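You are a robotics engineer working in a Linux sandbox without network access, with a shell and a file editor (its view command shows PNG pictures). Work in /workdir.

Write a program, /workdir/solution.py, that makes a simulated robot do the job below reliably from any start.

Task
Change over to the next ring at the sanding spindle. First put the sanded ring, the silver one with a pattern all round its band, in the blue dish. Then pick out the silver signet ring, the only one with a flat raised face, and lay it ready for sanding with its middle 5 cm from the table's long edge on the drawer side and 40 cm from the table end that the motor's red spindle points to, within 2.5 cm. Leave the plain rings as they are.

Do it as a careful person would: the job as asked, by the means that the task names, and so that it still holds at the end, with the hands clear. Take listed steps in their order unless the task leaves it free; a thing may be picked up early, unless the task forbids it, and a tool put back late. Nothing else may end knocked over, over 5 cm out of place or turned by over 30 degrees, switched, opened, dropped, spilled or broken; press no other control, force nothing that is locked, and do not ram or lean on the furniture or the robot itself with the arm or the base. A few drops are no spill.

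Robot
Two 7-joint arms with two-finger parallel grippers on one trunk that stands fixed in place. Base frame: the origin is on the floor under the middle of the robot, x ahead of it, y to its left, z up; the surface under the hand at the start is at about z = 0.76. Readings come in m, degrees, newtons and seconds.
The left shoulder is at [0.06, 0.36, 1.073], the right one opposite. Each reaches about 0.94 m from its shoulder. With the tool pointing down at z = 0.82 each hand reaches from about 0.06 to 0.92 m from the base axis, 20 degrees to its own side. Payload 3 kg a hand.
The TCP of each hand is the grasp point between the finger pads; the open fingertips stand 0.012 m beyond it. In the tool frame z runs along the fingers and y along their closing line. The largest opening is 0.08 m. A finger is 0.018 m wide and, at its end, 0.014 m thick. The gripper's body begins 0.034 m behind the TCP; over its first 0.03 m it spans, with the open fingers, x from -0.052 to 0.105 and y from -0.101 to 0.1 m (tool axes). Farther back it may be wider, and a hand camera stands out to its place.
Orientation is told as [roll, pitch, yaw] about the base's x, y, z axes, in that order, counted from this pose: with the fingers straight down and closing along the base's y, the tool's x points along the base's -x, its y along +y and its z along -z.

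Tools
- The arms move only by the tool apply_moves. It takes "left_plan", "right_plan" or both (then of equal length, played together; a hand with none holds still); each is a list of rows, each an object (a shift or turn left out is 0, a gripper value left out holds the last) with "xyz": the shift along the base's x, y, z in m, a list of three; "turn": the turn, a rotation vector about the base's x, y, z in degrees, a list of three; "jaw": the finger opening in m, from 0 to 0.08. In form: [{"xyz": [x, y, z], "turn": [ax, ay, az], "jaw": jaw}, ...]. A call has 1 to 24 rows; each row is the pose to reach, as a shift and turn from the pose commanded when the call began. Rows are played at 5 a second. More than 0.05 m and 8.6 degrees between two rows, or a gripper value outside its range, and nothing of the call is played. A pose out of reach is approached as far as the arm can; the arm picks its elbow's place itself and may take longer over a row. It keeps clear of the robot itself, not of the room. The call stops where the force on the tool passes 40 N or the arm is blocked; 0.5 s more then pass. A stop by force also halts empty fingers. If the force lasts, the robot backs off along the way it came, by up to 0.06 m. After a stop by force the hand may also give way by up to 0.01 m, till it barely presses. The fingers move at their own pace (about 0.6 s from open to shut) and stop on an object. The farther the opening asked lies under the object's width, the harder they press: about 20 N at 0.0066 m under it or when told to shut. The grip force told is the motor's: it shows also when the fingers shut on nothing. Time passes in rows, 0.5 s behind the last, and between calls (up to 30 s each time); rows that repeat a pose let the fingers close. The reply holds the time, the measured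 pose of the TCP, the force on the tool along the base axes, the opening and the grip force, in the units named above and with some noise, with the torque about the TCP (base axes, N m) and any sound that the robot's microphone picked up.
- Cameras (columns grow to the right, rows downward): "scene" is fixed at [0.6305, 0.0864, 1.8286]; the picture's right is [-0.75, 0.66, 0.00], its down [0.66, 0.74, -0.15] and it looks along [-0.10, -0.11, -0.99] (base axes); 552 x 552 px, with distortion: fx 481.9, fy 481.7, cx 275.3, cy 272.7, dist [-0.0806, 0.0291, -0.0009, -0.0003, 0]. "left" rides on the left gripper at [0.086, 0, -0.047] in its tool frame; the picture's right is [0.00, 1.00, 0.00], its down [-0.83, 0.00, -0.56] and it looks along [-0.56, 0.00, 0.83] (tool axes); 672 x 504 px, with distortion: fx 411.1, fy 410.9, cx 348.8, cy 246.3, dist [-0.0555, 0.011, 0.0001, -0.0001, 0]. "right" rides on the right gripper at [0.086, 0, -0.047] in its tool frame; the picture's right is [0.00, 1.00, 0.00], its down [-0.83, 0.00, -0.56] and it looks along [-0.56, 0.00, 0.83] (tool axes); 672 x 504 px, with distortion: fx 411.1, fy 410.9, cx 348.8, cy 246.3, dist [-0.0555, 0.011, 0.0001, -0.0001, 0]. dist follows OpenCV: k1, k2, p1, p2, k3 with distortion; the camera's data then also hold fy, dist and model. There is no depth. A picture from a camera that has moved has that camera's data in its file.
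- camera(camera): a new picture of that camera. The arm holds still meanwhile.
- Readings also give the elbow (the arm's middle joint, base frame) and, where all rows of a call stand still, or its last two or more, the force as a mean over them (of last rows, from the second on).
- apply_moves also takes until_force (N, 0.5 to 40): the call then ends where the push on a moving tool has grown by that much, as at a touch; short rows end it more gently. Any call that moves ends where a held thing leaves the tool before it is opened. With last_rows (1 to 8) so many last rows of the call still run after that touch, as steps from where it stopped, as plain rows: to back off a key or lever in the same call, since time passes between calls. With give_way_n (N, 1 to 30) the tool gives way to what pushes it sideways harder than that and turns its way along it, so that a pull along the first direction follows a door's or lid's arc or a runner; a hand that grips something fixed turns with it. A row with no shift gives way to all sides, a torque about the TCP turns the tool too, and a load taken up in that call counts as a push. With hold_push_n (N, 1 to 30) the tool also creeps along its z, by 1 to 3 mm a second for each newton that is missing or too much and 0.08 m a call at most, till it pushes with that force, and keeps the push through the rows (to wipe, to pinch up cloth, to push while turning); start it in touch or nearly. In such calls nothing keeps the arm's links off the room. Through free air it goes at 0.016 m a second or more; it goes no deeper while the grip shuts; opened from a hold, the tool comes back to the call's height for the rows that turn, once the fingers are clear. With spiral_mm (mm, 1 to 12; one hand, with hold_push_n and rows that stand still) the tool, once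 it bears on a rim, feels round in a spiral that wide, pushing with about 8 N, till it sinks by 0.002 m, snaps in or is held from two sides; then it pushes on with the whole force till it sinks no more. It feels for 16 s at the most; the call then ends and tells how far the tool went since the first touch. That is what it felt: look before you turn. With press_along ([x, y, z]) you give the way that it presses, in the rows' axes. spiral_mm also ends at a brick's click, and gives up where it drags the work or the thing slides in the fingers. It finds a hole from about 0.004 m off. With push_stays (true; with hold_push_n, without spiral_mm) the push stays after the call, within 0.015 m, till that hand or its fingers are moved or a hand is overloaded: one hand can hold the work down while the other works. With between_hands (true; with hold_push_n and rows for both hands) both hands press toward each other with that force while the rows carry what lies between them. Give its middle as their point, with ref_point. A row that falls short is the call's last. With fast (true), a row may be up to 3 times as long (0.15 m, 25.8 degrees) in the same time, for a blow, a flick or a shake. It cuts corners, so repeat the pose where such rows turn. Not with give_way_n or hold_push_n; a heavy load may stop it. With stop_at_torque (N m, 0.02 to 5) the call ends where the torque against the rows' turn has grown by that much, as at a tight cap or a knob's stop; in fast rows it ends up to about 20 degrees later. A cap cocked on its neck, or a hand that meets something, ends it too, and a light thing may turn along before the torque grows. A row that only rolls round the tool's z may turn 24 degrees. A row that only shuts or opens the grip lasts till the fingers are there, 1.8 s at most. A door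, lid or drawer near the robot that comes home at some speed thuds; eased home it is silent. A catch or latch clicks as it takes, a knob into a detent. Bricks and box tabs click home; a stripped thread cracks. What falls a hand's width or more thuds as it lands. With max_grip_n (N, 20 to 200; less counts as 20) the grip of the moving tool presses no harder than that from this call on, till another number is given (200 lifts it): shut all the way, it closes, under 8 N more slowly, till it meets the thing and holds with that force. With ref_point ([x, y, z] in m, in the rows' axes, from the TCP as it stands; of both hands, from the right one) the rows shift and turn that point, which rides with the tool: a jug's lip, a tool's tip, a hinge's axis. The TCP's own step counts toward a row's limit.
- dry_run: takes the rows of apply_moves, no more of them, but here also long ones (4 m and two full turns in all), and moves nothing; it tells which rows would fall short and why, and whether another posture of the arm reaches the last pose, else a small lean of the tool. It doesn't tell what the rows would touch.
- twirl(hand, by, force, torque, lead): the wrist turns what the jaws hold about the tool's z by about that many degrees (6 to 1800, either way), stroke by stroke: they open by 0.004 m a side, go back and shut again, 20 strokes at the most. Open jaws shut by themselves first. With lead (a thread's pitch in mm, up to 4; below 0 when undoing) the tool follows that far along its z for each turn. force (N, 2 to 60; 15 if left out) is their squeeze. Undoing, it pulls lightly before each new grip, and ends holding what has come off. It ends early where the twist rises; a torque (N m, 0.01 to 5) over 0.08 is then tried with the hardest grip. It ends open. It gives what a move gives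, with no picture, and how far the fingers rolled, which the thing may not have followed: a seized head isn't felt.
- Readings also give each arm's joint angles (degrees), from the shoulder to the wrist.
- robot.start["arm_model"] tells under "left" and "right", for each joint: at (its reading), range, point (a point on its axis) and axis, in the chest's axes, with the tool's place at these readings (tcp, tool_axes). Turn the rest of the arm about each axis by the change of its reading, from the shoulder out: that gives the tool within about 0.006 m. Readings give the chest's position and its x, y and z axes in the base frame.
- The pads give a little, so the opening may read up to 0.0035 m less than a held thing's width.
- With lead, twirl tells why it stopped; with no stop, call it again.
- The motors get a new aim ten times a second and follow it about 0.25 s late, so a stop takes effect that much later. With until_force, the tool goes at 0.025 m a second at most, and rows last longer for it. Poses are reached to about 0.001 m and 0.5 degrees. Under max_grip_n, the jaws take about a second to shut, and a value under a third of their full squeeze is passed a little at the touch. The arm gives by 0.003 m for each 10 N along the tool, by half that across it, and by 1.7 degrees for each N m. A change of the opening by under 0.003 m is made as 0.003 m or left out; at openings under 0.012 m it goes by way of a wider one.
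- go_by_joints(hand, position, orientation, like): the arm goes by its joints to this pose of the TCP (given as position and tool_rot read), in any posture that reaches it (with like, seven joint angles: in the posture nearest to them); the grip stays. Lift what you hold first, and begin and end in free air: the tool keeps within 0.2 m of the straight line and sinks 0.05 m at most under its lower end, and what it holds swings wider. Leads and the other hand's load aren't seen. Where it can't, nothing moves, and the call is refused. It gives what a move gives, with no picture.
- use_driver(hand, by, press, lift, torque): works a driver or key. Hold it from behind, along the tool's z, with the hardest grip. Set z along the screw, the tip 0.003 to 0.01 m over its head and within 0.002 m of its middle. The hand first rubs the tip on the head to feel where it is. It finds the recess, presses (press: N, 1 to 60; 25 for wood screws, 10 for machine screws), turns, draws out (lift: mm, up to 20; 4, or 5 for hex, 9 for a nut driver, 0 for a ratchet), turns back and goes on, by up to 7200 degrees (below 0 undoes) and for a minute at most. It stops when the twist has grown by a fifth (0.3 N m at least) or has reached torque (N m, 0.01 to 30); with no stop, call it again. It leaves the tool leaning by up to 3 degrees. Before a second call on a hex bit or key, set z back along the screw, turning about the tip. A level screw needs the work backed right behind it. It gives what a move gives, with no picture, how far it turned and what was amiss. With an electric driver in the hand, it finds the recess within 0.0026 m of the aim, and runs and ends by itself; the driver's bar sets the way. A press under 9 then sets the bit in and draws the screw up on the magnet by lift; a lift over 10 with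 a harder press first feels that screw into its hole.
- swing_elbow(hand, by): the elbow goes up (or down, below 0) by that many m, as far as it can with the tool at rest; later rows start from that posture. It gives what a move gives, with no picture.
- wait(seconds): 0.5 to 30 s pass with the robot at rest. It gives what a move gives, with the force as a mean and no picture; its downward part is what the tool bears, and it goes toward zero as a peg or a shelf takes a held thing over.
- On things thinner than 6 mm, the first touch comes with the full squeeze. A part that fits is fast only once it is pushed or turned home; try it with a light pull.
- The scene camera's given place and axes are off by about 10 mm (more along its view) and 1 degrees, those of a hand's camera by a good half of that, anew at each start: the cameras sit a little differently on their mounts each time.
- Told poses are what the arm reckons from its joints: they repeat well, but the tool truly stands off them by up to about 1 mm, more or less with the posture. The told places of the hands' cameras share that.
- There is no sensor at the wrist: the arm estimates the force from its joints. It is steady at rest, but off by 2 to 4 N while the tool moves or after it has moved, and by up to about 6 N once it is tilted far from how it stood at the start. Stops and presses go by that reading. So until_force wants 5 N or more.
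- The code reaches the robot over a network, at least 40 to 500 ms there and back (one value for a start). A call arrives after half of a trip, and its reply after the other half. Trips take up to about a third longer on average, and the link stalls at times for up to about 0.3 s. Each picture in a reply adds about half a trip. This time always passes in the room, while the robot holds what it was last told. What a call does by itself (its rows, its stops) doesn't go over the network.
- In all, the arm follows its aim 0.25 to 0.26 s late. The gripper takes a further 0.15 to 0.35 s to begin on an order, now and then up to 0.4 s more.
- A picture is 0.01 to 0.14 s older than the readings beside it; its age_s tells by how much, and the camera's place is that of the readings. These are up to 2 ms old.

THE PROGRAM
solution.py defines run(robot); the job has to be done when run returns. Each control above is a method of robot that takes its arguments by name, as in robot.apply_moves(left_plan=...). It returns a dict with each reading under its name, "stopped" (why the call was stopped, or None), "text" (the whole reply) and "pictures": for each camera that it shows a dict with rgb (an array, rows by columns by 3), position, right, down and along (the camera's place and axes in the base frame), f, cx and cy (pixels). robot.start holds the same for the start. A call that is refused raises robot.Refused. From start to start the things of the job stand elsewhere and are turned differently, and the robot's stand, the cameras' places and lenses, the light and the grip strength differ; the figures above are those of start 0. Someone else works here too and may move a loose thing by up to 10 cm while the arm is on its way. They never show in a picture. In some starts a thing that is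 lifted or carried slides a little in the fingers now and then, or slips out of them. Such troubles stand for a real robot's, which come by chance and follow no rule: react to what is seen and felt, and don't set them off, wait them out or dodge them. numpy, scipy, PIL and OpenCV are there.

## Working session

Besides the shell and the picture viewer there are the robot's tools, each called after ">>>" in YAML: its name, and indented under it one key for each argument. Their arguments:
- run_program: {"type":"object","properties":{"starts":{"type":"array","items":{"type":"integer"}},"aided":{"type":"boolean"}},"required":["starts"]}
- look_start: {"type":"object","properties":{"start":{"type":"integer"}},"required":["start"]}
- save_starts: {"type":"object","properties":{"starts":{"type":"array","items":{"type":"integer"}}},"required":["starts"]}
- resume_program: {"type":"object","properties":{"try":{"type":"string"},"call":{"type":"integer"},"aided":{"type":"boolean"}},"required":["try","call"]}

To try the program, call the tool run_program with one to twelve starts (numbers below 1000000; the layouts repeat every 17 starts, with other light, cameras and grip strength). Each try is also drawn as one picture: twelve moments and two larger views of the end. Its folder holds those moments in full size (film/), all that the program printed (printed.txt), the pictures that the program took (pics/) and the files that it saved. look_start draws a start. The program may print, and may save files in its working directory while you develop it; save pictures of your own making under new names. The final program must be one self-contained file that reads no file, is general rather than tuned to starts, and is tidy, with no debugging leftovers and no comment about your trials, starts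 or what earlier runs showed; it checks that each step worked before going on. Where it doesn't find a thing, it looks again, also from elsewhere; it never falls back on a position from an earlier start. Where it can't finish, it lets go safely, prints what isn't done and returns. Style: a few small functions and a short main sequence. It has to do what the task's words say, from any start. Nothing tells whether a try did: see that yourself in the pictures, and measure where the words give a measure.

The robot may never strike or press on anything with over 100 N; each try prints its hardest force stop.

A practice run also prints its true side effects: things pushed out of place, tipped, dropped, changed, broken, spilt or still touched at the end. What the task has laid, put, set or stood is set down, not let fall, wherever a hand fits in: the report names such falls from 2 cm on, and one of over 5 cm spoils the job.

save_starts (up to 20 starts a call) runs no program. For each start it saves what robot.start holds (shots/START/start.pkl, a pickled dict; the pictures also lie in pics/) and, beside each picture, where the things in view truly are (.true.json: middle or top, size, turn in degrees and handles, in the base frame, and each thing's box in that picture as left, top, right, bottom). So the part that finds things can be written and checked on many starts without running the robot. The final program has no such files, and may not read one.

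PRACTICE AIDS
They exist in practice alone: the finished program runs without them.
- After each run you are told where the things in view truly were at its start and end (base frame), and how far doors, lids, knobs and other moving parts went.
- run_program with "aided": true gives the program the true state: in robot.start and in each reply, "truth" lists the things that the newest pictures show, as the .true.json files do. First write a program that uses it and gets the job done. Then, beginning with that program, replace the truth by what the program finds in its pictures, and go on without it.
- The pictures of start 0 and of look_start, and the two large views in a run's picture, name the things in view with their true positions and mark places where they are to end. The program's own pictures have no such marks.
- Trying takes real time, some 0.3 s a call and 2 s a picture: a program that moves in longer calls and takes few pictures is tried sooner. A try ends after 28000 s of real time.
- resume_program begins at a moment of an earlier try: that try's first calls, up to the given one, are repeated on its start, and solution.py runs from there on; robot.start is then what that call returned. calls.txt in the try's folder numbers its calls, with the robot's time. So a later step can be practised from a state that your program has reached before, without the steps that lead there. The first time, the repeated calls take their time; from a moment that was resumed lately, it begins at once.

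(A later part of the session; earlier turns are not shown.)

>>> run_program:
  starts: [11001,11002,11003,11004,11005,11006,11007,11008,11009,11010,11011]

```text
start 11001: the program ran to its end; ended at 158 s after 99 calls; force stops 0; side effects: none; picture: runs/022_start11001/film.png
truly, at the start (base frame, m): large patterned polished silver ring middle [0.47, 0.1, 0.767], turned -90.0 degrees; dish for sanded rings middle [0.75, -0.256, 0.769], turned -77.0 degrees; mid-size cast silver signet ring middle [0.697, -0.101, 0.769], turned -140.0 degrees; newspaper before the tray top [0.39, 0.1, 0.762], turned -90.0 degrees; red polishing mop middle [0.635, 0.094, 0.769], turned -90.0 degrees; brown wire scrap middle [0.543, 0.109, 0.762], turned -90.0 degrees; sanding spindle middle [0.461, 0.268, 0.845], turned to 0.0 degrees (shut 0.0, open 360.0); upper newspaper sheet middle [0.54, 0.168, 0.761], its own corners [[0.343, 0.335, 0.761], [0.352, -0.009, 0.765], [0.737, 0.0, 0.764], [0.728, 0.345, 0.766]], 100% lying open; small narrow plain cast silver ring middle [0.503, 0.096, 0.765], turned -90.0 degrees; lower newspaper sheet middle [0.542, 0.19, 0.76], its own corners [[0.345, 0.341, 0.76], [0.369, 0.012, 0.76], [0.738, 0.039, 0.761], [0.714, 0.368, 0.761]], 100% lying open; dust tray middle [0.529, 0.229, 0.783], turned -87.0 degrees; mid-size wide plain cast silver ring middle [0.482, 0.037, 0.765], turned -90.0 degrees; mid-size wide plain polished silver ring middle [0.455, 0.057, 0.772], turned -168.0 degrees; mid-size wide plain polished silver ring middle [0.456, 0.043, 0.766], turned 148.0 degrees; wire scrap middle [0.505, 0.278, 0.765], turned -90.0 degrees; kitchen scale middle [0.49, -0.26, 0.769], turned -94.0 degrees
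truly, at the end (base frame, m): large patterned polished silver ring middle [0.75, -0.255, 0.771], turned -116.0 degrees; dish for sanded rings middle [0.75, -0.256, 0.769], turned -77.0 degrees; mid-size cast silver signet ring middle [0.4, 0.04, 0.765], turned -152.0 degrees; newspaper before the tray top [0.39, 0.1, 0.762], turned -90.0 degrees; mid-size wide plain polished silver ring middle [0.455, 0.059, 0.772], turned -166.0 degrees; mid-size wide plain polished silver ring middle [0.456, 0.046, 0.766], turned 147.0 degrees; mid-size wide plain cast silver ring middle [0.482, 0.037, 0.765], turned -90.0 degrees; small narrow plain cast silver ring middle [0.503, 0.096, 0.765], turned -90.0 degrees; paint brush middle [0.465, -0.095, 0.768], turned 6.0 degrees; small narrow plain cast silver ring middle [0.402, 0.192, 0.764], turned -90.0 degrees; brown wire scrap middle [0.543, 0.109, 0.762], turned -90.0 degrees; upper newspaper sheet middle [0.54, 0.168, 0.761], its own corners [[0.343, 0.335, 0.761], [0.352, -0.009, 0.766], [0.737, 0.0, 0.764], [0.728, 0.345, 0.766]], 100% lying open; sanding spindle middle [0.461, 0.268, 0.845], turned to 0.0 degrees (shut 0.0, open 360.0); lower newspaper sheet middle [0.542, 0.19, 0.76], its own corners [[0.345, 0.341, 0.76], [0.369, 0.012, 0.76], [0.738, 0.039, 0.761], [0.714, 0.368, 0.761]], 100% lying open; wire scrap middle [0.45, 0.249, 0.765], turned -90.0 degrees; dust tray middle [0.529, 0.229, 0.783], turned -87.0 degrees
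truly, parts that move: sanding spindle turns from 0 (shut) to 360 (open) degrees: 0 at the start, 0 to 0 on the way, 0 at the end; kitchen scale tare button slides from 0 (shut) to 2 (open) mm: -0 at the start, -0 to -0 on the way, -0 at the end
Done.

start 11002: the program ran to its end; ended at 186 s after 102 calls; force stops 0; side effects: none; picture: runs/022_start11002/film.png
truly, at the start (base frame, m): large patterned polished silver ring middle [0.449, 0.163, 0.767], turned -71.0 degrees; dish for sanded rings middle [0.744, -0.238, 0.769], turned -5.0 degrees; mid-size cast silver signet ring middle [0.697, -0.051, 0.769], turned -140.0 degrees; newspaper before the tray top [0.39, 0.15, 0.762], turned -90.0 degrees; red polishing mop middle [0.635, 0.144, 0.769], turned -90.0 degrees; sanding spindle middle [0.461, 0.318, 0.845], turned to 0.0 degrees (shut 0.0, open 360.0); upper newspaper sheet middle [0.54, 0.218, 0.761], its own corners [[0.343, 0.385, 0.761], [0.352, 0.041, 0.765], [0.737, 0.05, 0.764], [0.728, 0.395, 0.766]], 100% lying open; lower newspaper sheet middle [0.542, 0.24, 0.76], its own corners [[0.345, 0.391, 0.76], [0.37, 0.062, 0.76], [0.738, 0.089, 0.761], [0.714, 0.418, 0.761]], 100% lying open; dust tray middle [0.529, 0.279, 0.783], turned -87.0 degrees; small narrow plain cast silver ring middle [0.503, 0.146, 0.765], turned -90.0 degrees; kitchen scale middle [0.49, -0.21, 0.769], turned -94.0 degrees; kitchen scale tare button middle [0.4, -0.259, 0.779], slid to -0.0 (shut 0.0, open 0.002); mid-size wide plain cast silver ring middle [0.482, 0.087, 0.765], turned -90.0 degrees; mid-size wide plain polished silver ring middle [0.455, 0.109, 0.772], turned -167.0 degrees; small narrow plain cast silver ring middle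 [0.696, -0.018, 0.768], turned 153.0 degrees; small narrow plain cast silver ring middle [0.402, 0.242, 0.764], turned -90.0 degrees
truly, at the end (base frame, m): large patterned polished silver ring middle [0.747, -0.236, 0.771], turned -137.0 degrees; dish for sanded rings middle [0.744, -0.238, 0.769], turned -5.0 degrees; mid-size cast silver signet ring middle [0.4, 0.09, 0.765], turned 107.0 degrees; newspaper before the tray top [0.39, 0.15, 0.762], turned -90.0 degrees; mid-size wide plain polished silver ring middle [0.455, 0.109, 0.772], turned -167.0 degrees; mid-size wide plain polished silver ring middle [0.456, 0.097, 0.766], turned 147.0 degrees; mid-size wide plain cast silver ring middle [0.482, 0.087, 0.765], turned -90.0 degrees; small narrow plain cast silver ring middle [0.503, 0.146, 0.765], turned -90.0 degrees; paint brush middle [0.465, -0.045, 0.768], turned 6.0 degrees; small narrow plain cast silver ring middle [0.402, 0.242, 0.764], turned -90.0 degrees; brown wire scrap middle [0.543, 0.159, 0.762], turned -90.0 degrees; upper newspaper sheet middle [0.54, 0.218, 0.761], its own corners [[0.343, 0.385, 0.761], [0.352, 0.041, 0.765], [0.737, 0.05, 0.764], [0.728, 0.395, 0.766]], 100% lying open; sanding spindle middle [0.461, 0.318, 0.845], turned to 0.0 degrees (shut 0.0, open 360.0); lower newspaper sheet middle [0.542, 0.24, 0.76], its own corners [[0.345, 0.391, 0.76], [0.37, 0.062, 0.76], [0.738, 0.089, 0.761], [0.714, 0.418, 0.761]], 100% lying open; wire scrap middle [0.45, 0.298, 0.765], turned -90.0 degrees; dust tray middle [0.529, 0.279, 0.783], turned -87.0 degrees
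truly, parts that move: sanding spindle turns from 0 (shut) to 360 (open) degrees: 0 at the start, 0 to 0 on the way, 0 at the end; kitchen scale tare button slides from 0 (shut) to 2 (open) mm: -0 at the start, -0 to -0 on the way, -0 at the end; pliers handle turns from 0 (shut) to 35 (open) degrees: 0 at the start, 0 to 0 on the way, 0 at the end; motor switch turns from 0 (shut) to 50 (open) degrees: 0 at the start, 0 to 0 on the way, 0 at the end
Done.

start 11003: the program ran to its end; ended at 187 s after 100 calls; force stops 0; side effects: none; picture: runs/022_start11003/film.png
truly, at the start (base frame, m): large patterned polished silver ring middle [0.47, 0.1, 0.767], turned -90.0 degrees; dish for sanded rings middle [0.737, -0.253, 0.769], turned 151.0 degrees; mid-size cast silver signet ring middle [0.697, -0.101, 0.769], turned -140.0 degrees; newspaper before the tray top [0.39, 0.1, 0.762], turned -90.0 degrees; sanding spindle middle [0.461, 0.268, 0.845], turned to 0.0 degrees (shut 0.0, open 360.0); small narrow plain cast silver ring middle [0.503, 0.096, 0.765], turned -90.0 degrees; upper newspaper sheet middle [0.54, 0.168, 0.761], its own corners [[0.343, 0.335, 0.761], [0.352, -0.009, 0.765], [0.737, 0.0, 0.764], [0.728, 0.345, 0.766]], 100% lying open; brown wire scrap middle [0.543, 0.109, 0.762], turned -90.0 degrees; dust tray middle [0.529, 0.229, 0.783], turned -87.0 degrees; lower newspaper sheet middle [0.542, 0.19, 0.76], its own corners [[0.345, 0.341, 0.76], [0.369, 0.012, 0.76], [0.738, 0.039, 0.761], [0.714, 0.368, 0.761]], 100% lying open; mid-size wide plain polished silver ring middle [0.455, 0.057, 0.772], turned -168.0 degrees; brown wire scrap middle [0.445, 0.207, 0.765], turned -90.0 degrees; mid-size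 wide plain cast silver ring middle [0.482, 0.037, 0.765], turned -90.0 degrees; red polishing mop middle [0.635, 0.094, 0.769], turned -90.0 degrees; mid-size wide plain polished silver ring middle [0.456, 0.043, 0.766], turned 148.0 degrees; wire scrap middle [0.45, 0.249, 0.765], turned -90.0 degrees
truly, at the end (base frame, m): large patterned polished silver ring middle [0.739, -0.252, 0.771], turned -120.0 degrees; dish for sanded rings middle [0.737, -0.253, 0.769], turned 151.0 degrees; mid-size cast silver signet ring middle [0.401, 0.04, 0.765], turned 127.0 degrees; newspaper before the tray top [0.39, 0.1, 0.762], turned -90.0 degrees; mid-size wide plain polished silver ring middle [0.455, 0.058, 0.772], turned -167.0 degrees; mid-size wide plain polished silver ring middle [0.456, 0.046, 0.766], turned 147.0 degrees; mid-size wide plain cast silver ring middle [0.482, 0.037, 0.765], turned -90.0 degrees; paint brush middle [0.465, -0.095, 0.768], turned 6.0 degrees; small narrow plain cast silver ring middle [0.503, 0.096, 0.765], turned -90.0 degrees; small narrow plain cast silver ring middle [0.402, 0.192, 0.764], turned -90.0 degrees; brown wire scrap middle [0.543, 0.109, 0.762], turned -90.0 degrees; brown wire scrap middle [0.445, 0.207, 0.765], turned -90.0 degrees; upper newspaper sheet middle [0.54, 0.168, 0.761], its own corners [[0.343, 0.335, 0.761], [0.352, -0.009, 0.765], [0.737, 0.0, 0.764], [0.728, 0.345, 0.766]], 100% lying open; sanding spindle middle [0.461, 0.268, 0.845], turned to 0.0 degrees (shut 0.0, open 360.0); lower newspaper sheet middle [0.542, 0.19, 0.76], its own corners [[0.345, 0.341, 0.76], [0.369, 0.012, 0.76], [0.738, 0.039, 0.761], [0.714, 0.368, 0.761]], 100% lying open; wire scrap middle [0.45, 0.249, 0.765], turned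 -90.0 degrees
truly, parts that move: sanding spindle turns from 0 (shut) to 360 (open) degrees: 0 at the start, 0 to 0 on the way, 0 at the end; kitchen scale tare button slides from 0 (shut) to 2 (open) mm: -0 at the start, -0 to -0 on the way, -0 at the end
Done.

start 11004: the program ran to its end; ended at 193 s after 99 calls; force stops 0; side effects: none; picture: runs/022_start11004/film.png
truly, at the start (base frame, m): large patterned polished silver ring middle [0.524, 0.134, 0.767], turned 5.0 degrees; dish for sanded rings middle [0.716, -0.237, 0.769], turned 178.0 degrees; mid-size cast silver signet ring middle [0.647, -0.051, 0.769], turned -140.0 degrees; newspaper before the tray top [0.34, 0.15, 0.762], turned -90.0 degrees; sanding spindle middle [0.411, 0.318, 0.845], turned to 0.0 degrees (shut 0.0, open 360.0); dust tray middle [0.479, 0.279, 0.783], turned -87.0 degrees; lower newspaper sheet middle [0.492, 0.24, 0.76], its own corners [[0.295, 0.391, 0.76], [0.32, 0.062, 0.76], [0.688, 0.089, 0.761], [0.664, 0.418, 0.761]], 100% lying open; upper newspaper sheet middle [0.49, 0.218, 0.761], its own corners [[0.293, 0.385, 0.761], [0.302, 0.041, 0.765], [0.687, 0.05, 0.764], [0.678, 0.395, 0.766]], 100% lying open; red polishing mop middle [0.585, 0.144, 0.769], turned -90.0 degrees; brown wire scrap middle [0.493, 0.159, 0.762], turned -90.0 degrees; small narrow plain cast silver ring middle [0.453, 0.146, 0.765], turned -90.0 degrees; mid-size wide plain polished silver ring middle [0.405, 0.109, 0.772], turned -167.0 degrees; small narrow plain cast silver ring middle [0.352, 0.242, 0.764], turned -90.0 degrees; mid-size wide plain cast silver ring middle [0.432, 0.087, 0.765], turned -90.0 degrees; mid-size wide plain polished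 silver ring middle [0.406, 0.097, 0.766], turned 147.0 degrees; kitchen scale middle [0.44, -0.21, 0.769], turned -94.0 degrees
truly, at the end (base frame, m): large patterned polished silver ring middle [0.715, -0.237, 0.771], turned -142.0 degrees; dish for sanded rings middle [0.716, -0.237, 0.769], turned 178.0 degrees; mid-size cast silver signet ring middle [0.35, 0.088, 0.765], turned -151.0 degrees; newspaper before the tray top [0.34, 0.15, 0.762], turned -90.0 degrees; mid-size wide plain polished silver ring middle [0.405, 0.109, 0.772], turned -167.0 degrees; mid-size wide plain polished silver ring middle [0.406, 0.097, 0.766], turned 147.0 degrees; mid-size wide plain cast silver ring middle [0.432, 0.087, 0.765], turned -90.0 degrees; small narrow plain cast silver ring middle [0.453, 0.146, 0.765], turned -90.0 degrees; paint brush middle [0.415, -0.045, 0.768], turned 6.0 degrees; small narrow plain cast silver ring middle [0.352, 0.242, 0.764], turned -90.0 degrees; brown wire scrap middle [0.493, 0.159, 0.762], turned -90.0 degrees; upper newspaper sheet middle [0.49, 0.218, 0.761], its own corners [[0.293, 0.385, 0.761], [0.302, 0.041, 0.766], [0.687, 0.05, 0.764], [0.678, 0.395, 0.766]], 100% lying open; sanding spindle middle [0.411, 0.318, 0.845], turned to 0.0 degrees (shut 0.0, open 360.0); lower newspaper sheet middle [0.492, 0.24, 0.76], its own corners [[0.295, 0.391, 0.76], [0.32, 0.062, 0.76], [0.688, 0.089, 0.761], [0.664, 0.418, 0.761]], 100% lying open; wire scrap middle [0.4, 0.299, 0.765], turned -90.0 degrees; dust tray middle [0.479, 0.279, 0.783], turned -87.0 degrees
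truly, parts that move: sanding spindle turns from 0 (shut) to 360 (open) degrees: 0 at the start, 0 to 0 on the way, 0 at the end; kitchen scale tare button slides from 0 (shut) to 2 (open) mm: -0 at the start, -0 to -0 on the way, -0 at the end
Done.

start 11005: the program ran to its end; ended at 182 s after 98 calls; force stops 0; side effects: none; picture: runs/022_start11005/film.png
truly, at the start (base frame, m): large patterned polished silver ring middle [0.476, 0.113, 0.767], turned 16.0 degrees; dish for sanded rings middle [0.69, -0.294, 0.769], turned 79.0 degrees; mid-size cast silver signet ring middle [0.697, -0.101, 0.769], turned -140.0 degrees; newspaper before the tray top [0.39, 0.1, 0.762], turned -90.0 degrees; sanding spindle middle [0.461, 0.268, 0.845], turned to 0.0 degrees (shut 0.0, open 360.0); small narrow plain cast silver ring middle [0.503, 0.096, 0.765], turned -90.0 degrees; brown wire scrap middle [0.543, 0.109, 0.762], turned -90.0 degrees; mid-size wide plain polished silver ring middle [0.455, 0.059, 0.772], turned -167.0 degrees; kitchen scale middle [0.49, -0.26, 0.769], turned -94.0 degrees; upper newspaper sheet middle [0.54, 0.168, 0.761], its own corners [[0.343, 0.335, 0.761], [0.352, -0.009, 0.765], [0.737, 0.0, 0.764], [0.728, 0.345, 0.766]], 100% lying open; mid-size wide plain cast silver ring middle [0.482, 0.037, 0.765], turned -90.0 degrees; mid-size wide plain polished silver ring middle [0.456, 0.047, 0.766], turned 147.0 degrees; lower newspaper sheet middle [0.542, 0.19, 0.76], its own corners [[0.345, 0.341, 0.76], [0.369, 0.012, 0.76], [0.738, 0.039, 0.761], [0.714, 0.368, 0.761]], 100% lying open; dust tray middle [0.529, 0.229, 0.783], turned -87.0 degrees; red polishing mop middle [0.635, 0.094, 0.769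], turned -90.0 degrees; brown wire scrap middle [0.445, 0.207, 0.765], turned -90.0 degrees
truly, at the end (base frame, m): large patterned polished silver ring middle [0.691, -0.292, 0.771], turned -90.0 degrees; dish for sanded rings middle [0.69, -0.294, 0.769], turned 79.0 degrees; mid-size cast silver signet ring middle [0.4, 0.041, 0.765], turned 127.0 degrees; newspaper before the tray top [0.39, 0.1, 0.762], turned -90.0 degrees; mid-size wide plain polished silver ring middle [0.455, 0.059, 0.772], turned -167.0 degrees; mid-size wide plain polished silver ring middle [0.456, 0.047, 0.766], turned 147.0 degrees; mid-size wide plain cast silver ring middle [0.482, 0.037, 0.765], turned -90.0 degrees; paint brush middle [0.465, -0.095, 0.768], turned 6.0 degrees; small narrow plain cast silver ring middle [0.503, 0.096, 0.765], turned -90.0 degrees; small narrow plain cast silver ring middle [0.402, 0.192, 0.764], turned -90.0 degrees; brown wire scrap middle [0.543, 0.109, 0.762], turned -90.0 degrees; brown wire scrap middle [0.445, 0.207, 0.765], turned -90.0 degrees; upper newspaper sheet middle [0.54, 0.168, 0.761], its own corners [[0.343, 0.335, 0.761], [0.352, -0.009, 0.765], [0.737, 0.0, 0.764], [0.728, 0.345, 0.766]], 100% lying open; sanding spindle middle [0.461, 0.268, 0.845], turned to 0.0 degrees (shut 0.0, open 360.0); lower newspaper sheet middle [0.542, 0.19, 0.76], its own corners [[0.345, 0.341, 0.76], [0.369, 0.012, 0.76], [0.738, 0.039, 0.761], [0.714, 0.368, 0.761]], 100% lying open; wire scrap middle [0.45, 0.248, 0.765], turned -90.0 degrees
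truly, parts that move: sanding spindle turns from 0 (shut) to 360 (open) degrees: 0 at the start, 0 to 0 on the way, 0 at the end; kitchen scale tare button slides from 0 (shut) to 2 (open) mm: -0 at the start, -0 to -0 on the way, -0 at the end
Done.

start 11006: the program ran to its end; ended at 154 s after 98 calls; force stops 0; side effects: none; picture: runs/022_start11006/film.png
truly, at the start (base frame, m): large patterned polished silver ring middle [0.471, 0.161, 0.767], turned -47.0 degrees; dish for sanded rings middle [0.693, -0.209, 0.769], turned 61.0 degrees; mid-size cast silver signet ring middle [0.697, -0.051, 0.769], turned -140.0 degrees; newspaper before the tray top [0.39, 0.15, 0.762], turned -90.0 degrees; red polishing mop middle [0.635, 0.144, 0.769], turned -90.0 degrees; upper newspaper sheet middle [0.54, 0.218, 0.761], its own corners [[0.343, 0.385, 0.761], [0.352, 0.041, 0.765], [0.737, 0.05, 0.764], [0.728, 0.395, 0.766]], 100% lying open; dust tray middle [0.529, 0.279, 0.783], turned -87.0 degrees; lower newspaper sheet middle [0.542, 0.24, 0.76], its own corners [[0.345, 0.391, 0.76], [0.37, 0.062, 0.76], [0.738, 0.089, 0.761], [0.714, 0.418, 0.761]], 100% lying open; brown wire scrap middle [0.543, 0.159, 0.762], turned -90.0 degrees; small narrow plain cast silver ring middle [0.503, 0.146, 0.765], turned -90.0 degrees; kitchen scale middle [0.49, -0.21, 0.769], turned -94.0 degrees; mid-size wide plain cast silver ring middle [0.482, 0.087, 0.765], turned -90.0 degrees; mid-size wide plain polished silver ring middle [0.455, 0.109, 0.772], turned -167.0 degrees; mid-size wide plain polished silver ring middle [0.456, 0.097, 0.766], turned 147.0 degrees; kitchen scale tare button middle [0.4, -0.259, 0.779], slid to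 -0.0 (shut 0.0, open 0.002); small narrow plain cast silver ring middle [0.696, -0.018, 0.768], turned 153.0 degrees
truly, at the end (base frame, m): large patterned polished silver ring middle [0.695, -0.207, 0.771], turned -154.0 degrees; dish for sanded rings middle [0.693, -0.209, 0.769], turned 61.0 degrees; mid-size cast silver signet ring middle [0.401, 0.09, 0.765], turned 127.0 degrees; newspaper before the tray top [0.39, 0.15, 0.762], turned -90.0 degrees; mid-size wide plain polished silver ring middle [0.455, 0.109, 0.772], turned -167.0 degrees; mid-size wide plain polished silver ring middle [0.456, 0.097, 0.766], turned 147.0 degrees; mid-size wide plain cast silver ring middle [0.482, 0.087, 0.765], turned -90.0 degrees; paint brush middle [0.465, -0.045, 0.768], turned 6.0 degrees; small narrow plain cast silver ring middle [0.503, 0.146, 0.765], turned -90.0 degrees; small narrow plain cast silver ring middle [0.402, 0.242, 0.764], turned -90.0 degrees; brown wire scrap middle [0.543, 0.159, 0.762], turned -90.0 degrees; upper newspaper sheet middle [0.54, 0.218, 0.761], its own corners [[0.343, 0.385, 0.761], [0.352, 0.041, 0.765], [0.737, 0.05, 0.764], [0.728, 0.395, 0.766]], 100% lying open; sanding spindle middle [0.461, 0.318, 0.845], turned to 0.0 degrees (shut 0.0, open 360.0); lower newspaper sheet middle [0.542, 0.24, 0.76], its own corners [[0.345, 0.391, 0.76], [0.37, 0.062, 0.76], [0.738, 0.089, 0.761], [0.714, 0.418, 0.761]], 100% lying open; wire scrap middle [0.45, 0.298, 0.765], turned -90.0 degrees; dust tray middle [0.529, 0.279, 0.783], turned -87.0 degrees
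truly, parts that move: kitchen scale tare button slides from 0 (shut) to 2 (open) mm: -0 at the start, -0 to -0 on the way, -0 at the end; sanding spindle turns from 0 (shut) to 360 (open) degrees: 0 at the start, 0 to 0 on the way, 0 at the end; table drawer slides from 0 (shut) to 330 (open) mm: 92 at the start, 92 to 92 on the way, 92 at the end
Done.

start 11007: the program ran to its end; ended at 161 s after 103 calls; force stops 0; side effects: none; picture: runs/022_start11007/film.png
truly, at the start (base frame, m): large patterned polished silver ring middle [0.385, 0.2, 0.767], turned 44.0 degrees; dish for sanded rings middle [0.7, -0.185, 0.769], turned -169.0 degrees; mid-size cast silver signet ring middle [0.647, -0.001, 0.769], turned -140.0 degrees; newspaper before the tray top [0.34, 0.2, 0.762], turned -90.0 degrees; brown wire scrap middle [0.493, 0.209, 0.762], turned -90.0 degrees; red polishing mop middle [0.585, 0.194, 0.769], turned -90.0 degrees; upper newspaper sheet middle [0.49, 0.268, 0.761], its own corners [[0.293, 0.435, 0.761], [0.302, 0.091, 0.765], [0.687, 0.1, 0.764], [0.678, 0.445, 0.766]], 100% lying open; small narrow plain cast silver ring middle [0.453, 0.196, 0.765], turned -90.0 degrees; dust tray middle [0.479, 0.329, 0.783], turned -87.0 degrees; lower newspaper sheet middle [0.492, 0.29, 0.76], its own corners [[0.295, 0.441, 0.76], [0.319, 0.112, 0.76], [0.688, 0.139, 0.761], [0.664, 0.469, 0.761]], 100% lying open; mid-size wide plain polished silver ring middle [0.405, 0.159, 0.772], turned -167.0 degrees; mid-size wide plain cast silver ring middle [0.432, 0.137, 0.765], turned -90.0 degrees; mid-size wide plain polished silver ring middle [0.406, 0.147, 0.766], turned 147.0 degrees; kitchen scale middle [0.44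, -0.16, 0.769], turned -94.0 degrees; wire scrap middle [0.455, 0.378, 0.765], turned -90.0 degrees; large wide plain cast silver ring middle [0.652, -0.033, 0.769], turned -73.0 degrees
truly, at the end (base frame, m): large patterned polished silver ring middle [0.702, -0.185, 0.771], turned -25.0 degrees; dish for sanded rings middle [0.7, -0.185, 0.769], turned -169.0 degrees; mid-size cast silver signet ring middle [0.349, 0.141, 0.765], turned -54.0 degrees; newspaper before the tray top [0.34, 0.2, 0.762], turned -90.0 degrees; mid-size wide plain polished silver ring middle [0.405, 0.159, 0.772], turned -167.0 degrees; mid-size wide plain polished silver ring middle [0.406, 0.147, 0.766], turned 147.0 degrees; mid-size wide plain cast silver ring middle [0.432, 0.137, 0.765], turned -90.0 degrees; small narrow plain cast silver ring middle [0.453, 0.196, 0.765], turned -90.0 degrees; paint brush middle [0.415, 0.005, 0.768], turned 6.0 degrees; small narrow plain cast silver ring middle [0.352, 0.292, 0.764], turned -90.0 degrees; brown wire scrap middle [0.493, 0.209, 0.762], turned -90.0 degrees; brown wire scrap middle [0.395, 0.307, 0.765], turned -90.0 degrees; upper newspaper sheet middle [0.49, 0.268, 0.761], its own corners [[0.293, 0.435, 0.761], [0.302, 0.091, 0.765], [0.687, 0.1, 0.764], [0.678, 0.445, 0.766]], 100% lying open; sanding spindle middle [0.411, 0.368, 0.845], turned to 0.0 degrees (shut 0.0, open 360.0); lower newspaper sheet middle [0.492, 0.29, 0.76], its own corners [[0.295, 0.441, 0.76], [0.319, 0.112, 0.76], [0.688, 0.139, 0.761], [0.664, 0.469, 0.761]], 100% lying open; wire scrap middle [0.4, 0.349, 0.765], turned -90.0 degrees
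truly, parts that move: kitchen scale tare button slides from 0 (shut) to 2 (open) mm: -0 at the start, -0 to -0 on the way, -0 at the end; sanding spindle turns from 0 (shut) to 360 (open) degrees: 0 at the start, 0 to 0 on the way, 0 at the end
Done.

start 11008: the program ran to its end; ended at 151 s after 98 calls; force stops 0; side effects: none; picture: runs/022_start11008/film.png
truly, at the start (base frame, m): large patterned polished silver ring middle [0.607, 0.074, 0.767], turned -42.0 degrees; dish for sanded rings middle [0.817, -0.283, 0.769], turned -40.0 degrees; mid-size cast silver signet ring middle [0.747, -0.101, 0.769], turned -140.0 degrees; newspaper before the tray top [0.44, 0.1, 0.762], turned -90.0 degrees; sanding spindle middle [0.511, 0.268, 0.845], turned to 0.0 degrees (shut 0.0, open 360.0); upper newspaper sheet middle [0.59, 0.168, 0.761], its own corners [[0.393, 0.335, 0.761], [0.402, -0.009, 0.765], [0.787, 0.0, 0.764], [0.778, 0.345, 0.766]], 100% lying open; dust tray middle [0.579, 0.229, 0.783], turned -87.0 degrees; brown wire scrap middle [0.593, 0.109, 0.762], turned -90.0 degrees; small narrow plain cast silver ring middle [0.553, 0.096, 0.765], turned -90.0 degrees; lower newspaper sheet middle [0.592, 0.19, 0.76], its own corners [[0.395, 0.341, 0.76], [0.419, 0.012, 0.76], [0.788, 0.039, 0.761], [0.764, 0.368, 0.761]], 100% lying open; mid-size wide plain polished silver ring middle [0.505, 0.059, 0.772], turned -167.0 degrees; red polishing mop middle [0.685, 0.094, 0.769], turned -90.0 degrees; mid-size wide plain cast silver ring middle [0.532, 0.037, 0.765], turned -90.0 degrees; mid-size wide plain polished silver ring middle [0.506, 0.047, 0.766], turned 147.0 degrees; wire scrap middle [0.555, 0.278,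 0.765], turned -90.0 degrees; small narrow plain cast silver ring middle [0.452, 0.192, 0.764], turned -90.0 degrees
truly, at the end (base frame, m): large patterned polished silver ring middle [0.819, -0.281, 0.771], turned -113.0 degrees; dish for sanded rings middle [0.817, -0.283, 0.769], turned -40.0 degrees; mid-size cast silver signet ring middle [0.453, 0.042, 0.765], turned 140.0 degrees; newspaper before the tray top [0.44, 0.1, 0.762], turned -90.0 degrees; mid-size wide plain polished silver ring middle [0.505, 0.059, 0.772], turned -167.0 degrees; mid-size wide plain polished silver ring middle [0.506, 0.047, 0.766], turned 147.0 degrees; mid-size wide plain cast silver ring middle [0.532, 0.037, 0.765], turned -90.0 degrees; small narrow plain cast silver ring middle [0.553, 0.096, 0.765], turned -90.0 degrees; paint brush middle [0.515, -0.095, 0.768], turned 6.0 degrees; small narrow plain cast silver ring middle [0.452, 0.192, 0.764], turned -90.0 degrees; brown wire scrap middle [0.593, 0.109, 0.762], turned -90.0 degrees; upper newspaper sheet middle [0.59, 0.168, 0.761], its own corners [[0.393, 0.335, 0.761], [0.402, -0.009, 0.766], [0.787, 0.0, 0.764], [0.778, 0.345, 0.766]], 100% lying open; sanding spindle middle [0.511, 0.268, 0.845], turned to 0.0 degrees (shut 0.0, open 360.0); lower newspaper sheet middle [0.592, 0.19, 0.76], its own corners [[0.395, 0.341, 0.76], [0.419, 0.012, 0.76], [0.788, 0.039, 0.761], [0.764, 0.368, 0.761]], 100% lying open; wire scrap middle [0.5, 0.248, 0.765], turned -90.0 degrees; dust tray middle [0.579, 0.229, 0.783], turned -87.0 degrees
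truly, parts that move: sanding spindle turns from 0 (shut) to 360 (open) degrees: 0 at the start, 0 to 0 on the way, 0 at the end; kitchen scale tare button slides from 0 (shut) to 2 (open) mm: -0 at the start, -0 to -0 on the way, -0 at the end; pliers handle turns from 0 (shut) to 35 (open) degrees: 0 at the start, 0 to 0 on the way, 0 at the end
Done.

start 11009: the program ran to its end; ended at 150 s after 96 calls; force stops 0; side effects: none; picture: runs/022_start11009/film.png
truly, at the start (base frame, m): large patterned polished silver ring middle [0.51, 0.129, 0.767], turned -117.0 degrees; dish for sanded rings middle [0.707, -0.257, 0.769], turned 98.0 degrees; mid-size cast silver signet ring middle [0.647, -0.051, 0.769], turned -140.0 degrees; newspaper before the tray top [0.34, 0.15, 0.762], turned -90.0 degrees; large wide plain cast silver ring middle [0.652, -0.083, 0.769], turned -73.0 degrees; sanding spindle middle [0.411, 0.318, 0.845], turned to 0.0 degrees (shut 0.0, open 360.0); kitchen scale middle [0.44, -0.21, 0.769], turned -94.0 degrees; red polishing mop middle [0.585, 0.144, 0.769], turned -90.0 degrees; brown wire scrap middle [0.493, 0.159, 0.762], turned -90.0 degrees; casting dish middle [0.665, -0.05, 0.769], turned -86.0 degrees; upper newspaper sheet middle [0.49, 0.218, 0.761], its own corners [[0.293, 0.385, 0.761], [0.302, 0.041, 0.765], [0.687, 0.05, 0.764], [0.678, 0.395, 0.766]], 100% lying open; small narrow plain cast silver ring middle [0.453, 0.146, 0.765], turned -90.0 degrees; lower newspaper sheet middle [0.492, 0.24, 0.76], its own corners [[0.295, 0.391, 0.76], [0.32, 0.062, 0.76], [0.688, 0.089, 0.761], [0.664, 0.418, 0.761]], 100% lying open; dust tray middle [0.479, 0.279, 0.783], turned -87.0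 degrees; small narrow plain cast silver ring middle [0.646, -0.018, 0.768], turned 153.0 degrees; mid-size wide plain polished silver ring middle [0.405, 0.109, 0.772], turned -167.0 degrees
truly, at the end (base frame, m): large patterned polished silver ring middle [0.709, -0.255, 0.771], turned 165.0 degrees; dish for sanded rings middle [0.707, -0.257, 0.769], turned 98.0 degrees; mid-size cast silver signet ring middle [0.349, 0.091, 0.765], turned 129.0 degrees; newspaper before the tray top [0.34, 0.15, 0.762], turned -90.0 degrees; mid-size wide plain polished silver ring middle [0.405, 0.109, 0.772], turned -167.0 degrees; mid-size wide plain polished silver ring middle [0.406, 0.097, 0.766], turned 147.0 degrees; mid-size wide plain cast silver ring middle [0.432, 0.087, 0.765], turned -90.0 degrees; paint brush middle [0.415, -0.045, 0.768], turned 6.0 degrees; small narrow plain cast silver ring middle [0.453, 0.146, 0.765], turned -90.0 degrees; small narrow plain cast silver ring middle [0.352, 0.242, 0.764], turned -90.0 degrees; brown wire scrap middle [0.493, 0.159, 0.762], turned -90.0 degrees; upper newspaper sheet middle [0.49, 0.218, 0.761], its own corners [[0.293, 0.385, 0.761], [0.302, 0.041, 0.765], [0.687, 0.05, 0.764], [0.678, 0.395, 0.766]], 100% lying open; sanding spindle middle [0.411, 0.318, 0.845], turned to 0.0 degrees (shut 0.0, open 360.0); lower newspaper sheet middle [0.492, 0.24, 0.76], its own corners [[0.295, 0.391, 0.76], [0.32, 0.062, 0.76], [0.688, 0.089, 0.761], [0.664, 0.418, 0.761]], 100% lying open; dust tray middle [0.479, 0.279, 0.783], turned -87.0 degrees; red polishing mop middle [0.585, 0.144, 0.769], turned -90.0 degrees
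truly, parts that move: sanding spindle turns from 0 (shut) to 360 (open) degrees: 0 at the start, 0 to 0 on the way, 0 at the end; kitchen scale tare button slides from 0 (shut) to 2 (open) mm: -0 at the start, -0 to -0 on the way, -0 at the end
Done.

start 11010: the program ran to its end; ended at 172 s after 96 calls; force stops 0; side effects: none; picture: runs/022_start11010/film.png
truly, at the start (base frame, m): large patterned polished silver ring middle [0.42, 0.15, 0.767], turned -90.0 degrees; dish for sanded rings middle [0.669, -0.235, 0.769], turned -124.0 degrees; mid-size cast silver signet ring middle [0.647, -0.051, 0.769], turned -140.0 degrees; newspaper before the tray top [0.34, 0.15, 0.762], turned -90.0 degrees; red polishing mop middle [0.585, 0.144, 0.769], turned -90.0 degrees; sanding spindle middle [0.411, 0.318, 0.845], turned to 0.0 degrees (shut 0.0, open 360.0); upper newspaper sheet middle [0.49, 0.218, 0.761], its own corners [[0.293, 0.385, 0.761], [0.302, 0.041, 0.765], [0.687, 0.05, 0.764], [0.678, 0.395, 0.766]], 100% lying open; lower newspaper sheet middle [0.492, 0.24, 0.76], its own corners [[0.295, 0.391, 0.76], [0.32, 0.062, 0.76], [0.688, 0.089, 0.761], [0.664, 0.418, 0.761]], 100% lying open; dust tray middle [0.479, 0.279, 0.783], turned -87.0 degrees; small narrow plain cast silver ring middle [0.453, 0.146, 0.765], turned -90.0 degrees; kitchen scale middle [0.44, -0.21, 0.769], turned -94.0 degrees; mid-size wide plain cast silver ring middle [0.432, 0.087, 0.765], turned -90.0 degrees; mid-size wide plain polished silver ring middle [0.405, 0.107, 0.772], turned -168.0 degrees; small narrow plain cast silver ring middle [0.646, -0.018, 0.768], turned 153.0 degrees; large wide plain cast silver ring middle [0.652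, -0.083, 0.769], turned -73.0 degrees; kitchen scale tare button middle [0.35, -0.259, 0.779], slid to -0.0 (shut 0.0, open 0.002)
truly, at the end (base frame, m): large patterned polished silver ring middle [0.672, -0.232, 0.771], turned 148.0 degrees; dish for sanded rings middle [0.669, -0.235, 0.769], turned -124.0 degrees; mid-size cast silver signet ring middle [0.349, 0.091, 0.765], turned 127.0 degrees; newspaper before the tray top [0.34, 0.15, 0.762], turned -90.0 degrees; mid-size wide plain polished silver ring middle [0.405, 0.108, 0.772], turned -167.0 degrees; mid-size wide plain polished silver ring middle [0.406, 0.096, 0.766], turned 147.0 degrees; mid-size wide plain cast silver ring middle [0.432, 0.087, 0.765], turned -90.0 degrees; paint brush middle [0.415, -0.045, 0.768], turned 6.0 degrees; small narrow plain cast silver ring middle [0.453, 0.146, 0.765], turned -90.0 degrees; small narrow plain cast silver ring middle [0.352, 0.242, 0.764], turned -90.0 degrees; brown wire scrap middle [0.493, 0.159, 0.762], turned -90.0 degrees; upper newspaper sheet middle [0.49, 0.218, 0.761], its own corners [[0.293, 0.385, 0.761], [0.302, 0.041, 0.765], [0.687, 0.05, 0.764], [0.678, 0.395, 0.766]], 100% lying open; sanding spindle middle [0.411, 0.318, 0.845], turned to 0.0 degrees (shut 0.0, open 360.0); lower newspaper sheet middle [0.492, 0.24, 0.76], its own corners [[0.295, 0.391, 0.76], [0.32, 0.062, 0.76], [0.688, 0.089, 0.761], [0.664, 0.418, 0.761]], 100% lying open; dust tray middle [0.479, 0.279, 0.783], turned -87.0 degrees; red polishing mop middle [0.585, 0.144, 0.769], turned -90.0 degrees
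truly, parts that move: sanding spindle turns from 0 (shut) to 360 (open) degrees: 0 at the start, 0 to 0 on the way, 0 at the end; kitchen scale tare button slides from 0 (shut) to 2 (open) mm: -0 at the start, -0 to -0 on the way, -0 at the end
Done.

start 11011: the program ran to its end; ended at 149 s after 99 calls; force stops 0; side effects: none; picture: runs/022_start11011/film.png
truly, at the start (base frame, m): large patterned polished silver ring middle [0.52, 0.2, 0.767], turned -90.0 degrees; dish for sanded rings middle [0.813, -0.182, 0.769], turned 74.0 degrees; mid-size cast silver signet ring middle [0.747, -0.001, 0.769], turned -140.0 degrees; newspaper before the tray top [0.44, 0.2, 0.762], turned -90.0 degrees; sanding spindle middle [0.511, 0.368, 0.845], turned to 0.0 degrees (shut 0.0, open 360.0); kitchen scale middle [0.54, -0.16, 0.769], turned -94.0 degrees; kitchen scale tare button middle [0.45, -0.209, 0.779], slid to -0.0 (shut 0.0, open 0.002); dust tray middle [0.579, 0.329, 0.783], turned -87.0 degrees; paint brush middle [0.515, 0.005, 0.768], turned 6.0 degrees; wire scrap middle [0.555, 0.378, 0.765], turned -90.0 degrees; lower newspaper sheet middle [0.592, 0.29, 0.76], its own corners [[0.395, 0.441, 0.76], [0.42, 0.112, 0.76], [0.788, 0.139, 0.761], [0.764, 0.468, 0.761]], 100% lying open; brown wire scrap middle [0.495, 0.307, 0.765], turned -90.0 degrees; upper newspaper sheet middle [0.59, 0.268, 0.761], its own corners [[0.393, 0.435, 0.761], [0.402, 0.091, 0.765], [0.787, 0.1, 0.764], [0.778, 0.445, 0.766]], 100% lying open; wire scrap middle [0.5, 0.348, 0.765], turned -90.0 degrees; wire scrap middle [0.496, 0.372, 0.765], turned -90.0 degrees; wire scrap middle [0.498, 0.385, 0.765], turned -90.0 degrees
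truly, at the end (base frame, m): large patterned polished silver ring middle [0.813, -0.181, 0.771], turned -115.0 degrees; dish for sanded rings middle [0.813, -0.182, 0.769], turned 74.0 degrees; mid-size cast silver signet ring middle [0.45, 0.141, 0.765], turned 131.0 degrees; newspaper before the tray top [0.44, 0.2, 0.762], turned -90.0 degrees; mid-size wide plain polished silver ring middle [0.505, 0.158, 0.772], turned -166.0 degrees; mid-size wide plain polished silver ring middle [0.507, 0.145, 0.766], turned 148.0 degrees; mid-size wide plain cast silver ring middle [0.532, 0.137, 0.765], turned -90.0 degrees; small narrow plain cast silver ring middle [0.553, 0.196, 0.765], turned -90.0 degrees; paint brush middle [0.515, 0.005, 0.768], turned 6.0 degrees; small narrow plain cast silver ring middle [0.452, 0.292, 0.764], turned -90.0 degrees; brown wire scrap middle [0.593, 0.209, 0.762], turned -90.0 degrees; brown wire scrap middle [0.495, 0.307, 0.765], turned -90.0 degrees; upper newspaper sheet middle [0.59, 0.268, 0.761], its own corners [[0.393, 0.435, 0.761], [0.402, 0.091, 0.766], [0.787, 0.1, 0.764], [0.778, 0.445, 0.766]], 100% lying open; sanding spindle middle [0.511, 0.368, 0.845], turned to 0.0 degrees (shut 0.0, open 360.0); lower newspaper sheet middle [0.592, 0.29, 0.76], its own corners [[0.395, 0.441, 0.76], [0.42, 0.112, 0.76], [0.788, 0.139, 0.761], [0.764, 0.468, 0.761]], 100% lying open; wire scrap middle [0.5, 0.348, 0.765], turned -90.0 degrees
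truly, parts that move: sanding spindle turns from 0 (shut) to 360 (open) degrees: 0 at the start, 0 to 0 on the way, 0 at the end; kitchen scale tare button slides from 0 (shut) to 2 (open) mm: -0 at the start, -0 to -0 on the way, -0 at the end
Done.
```

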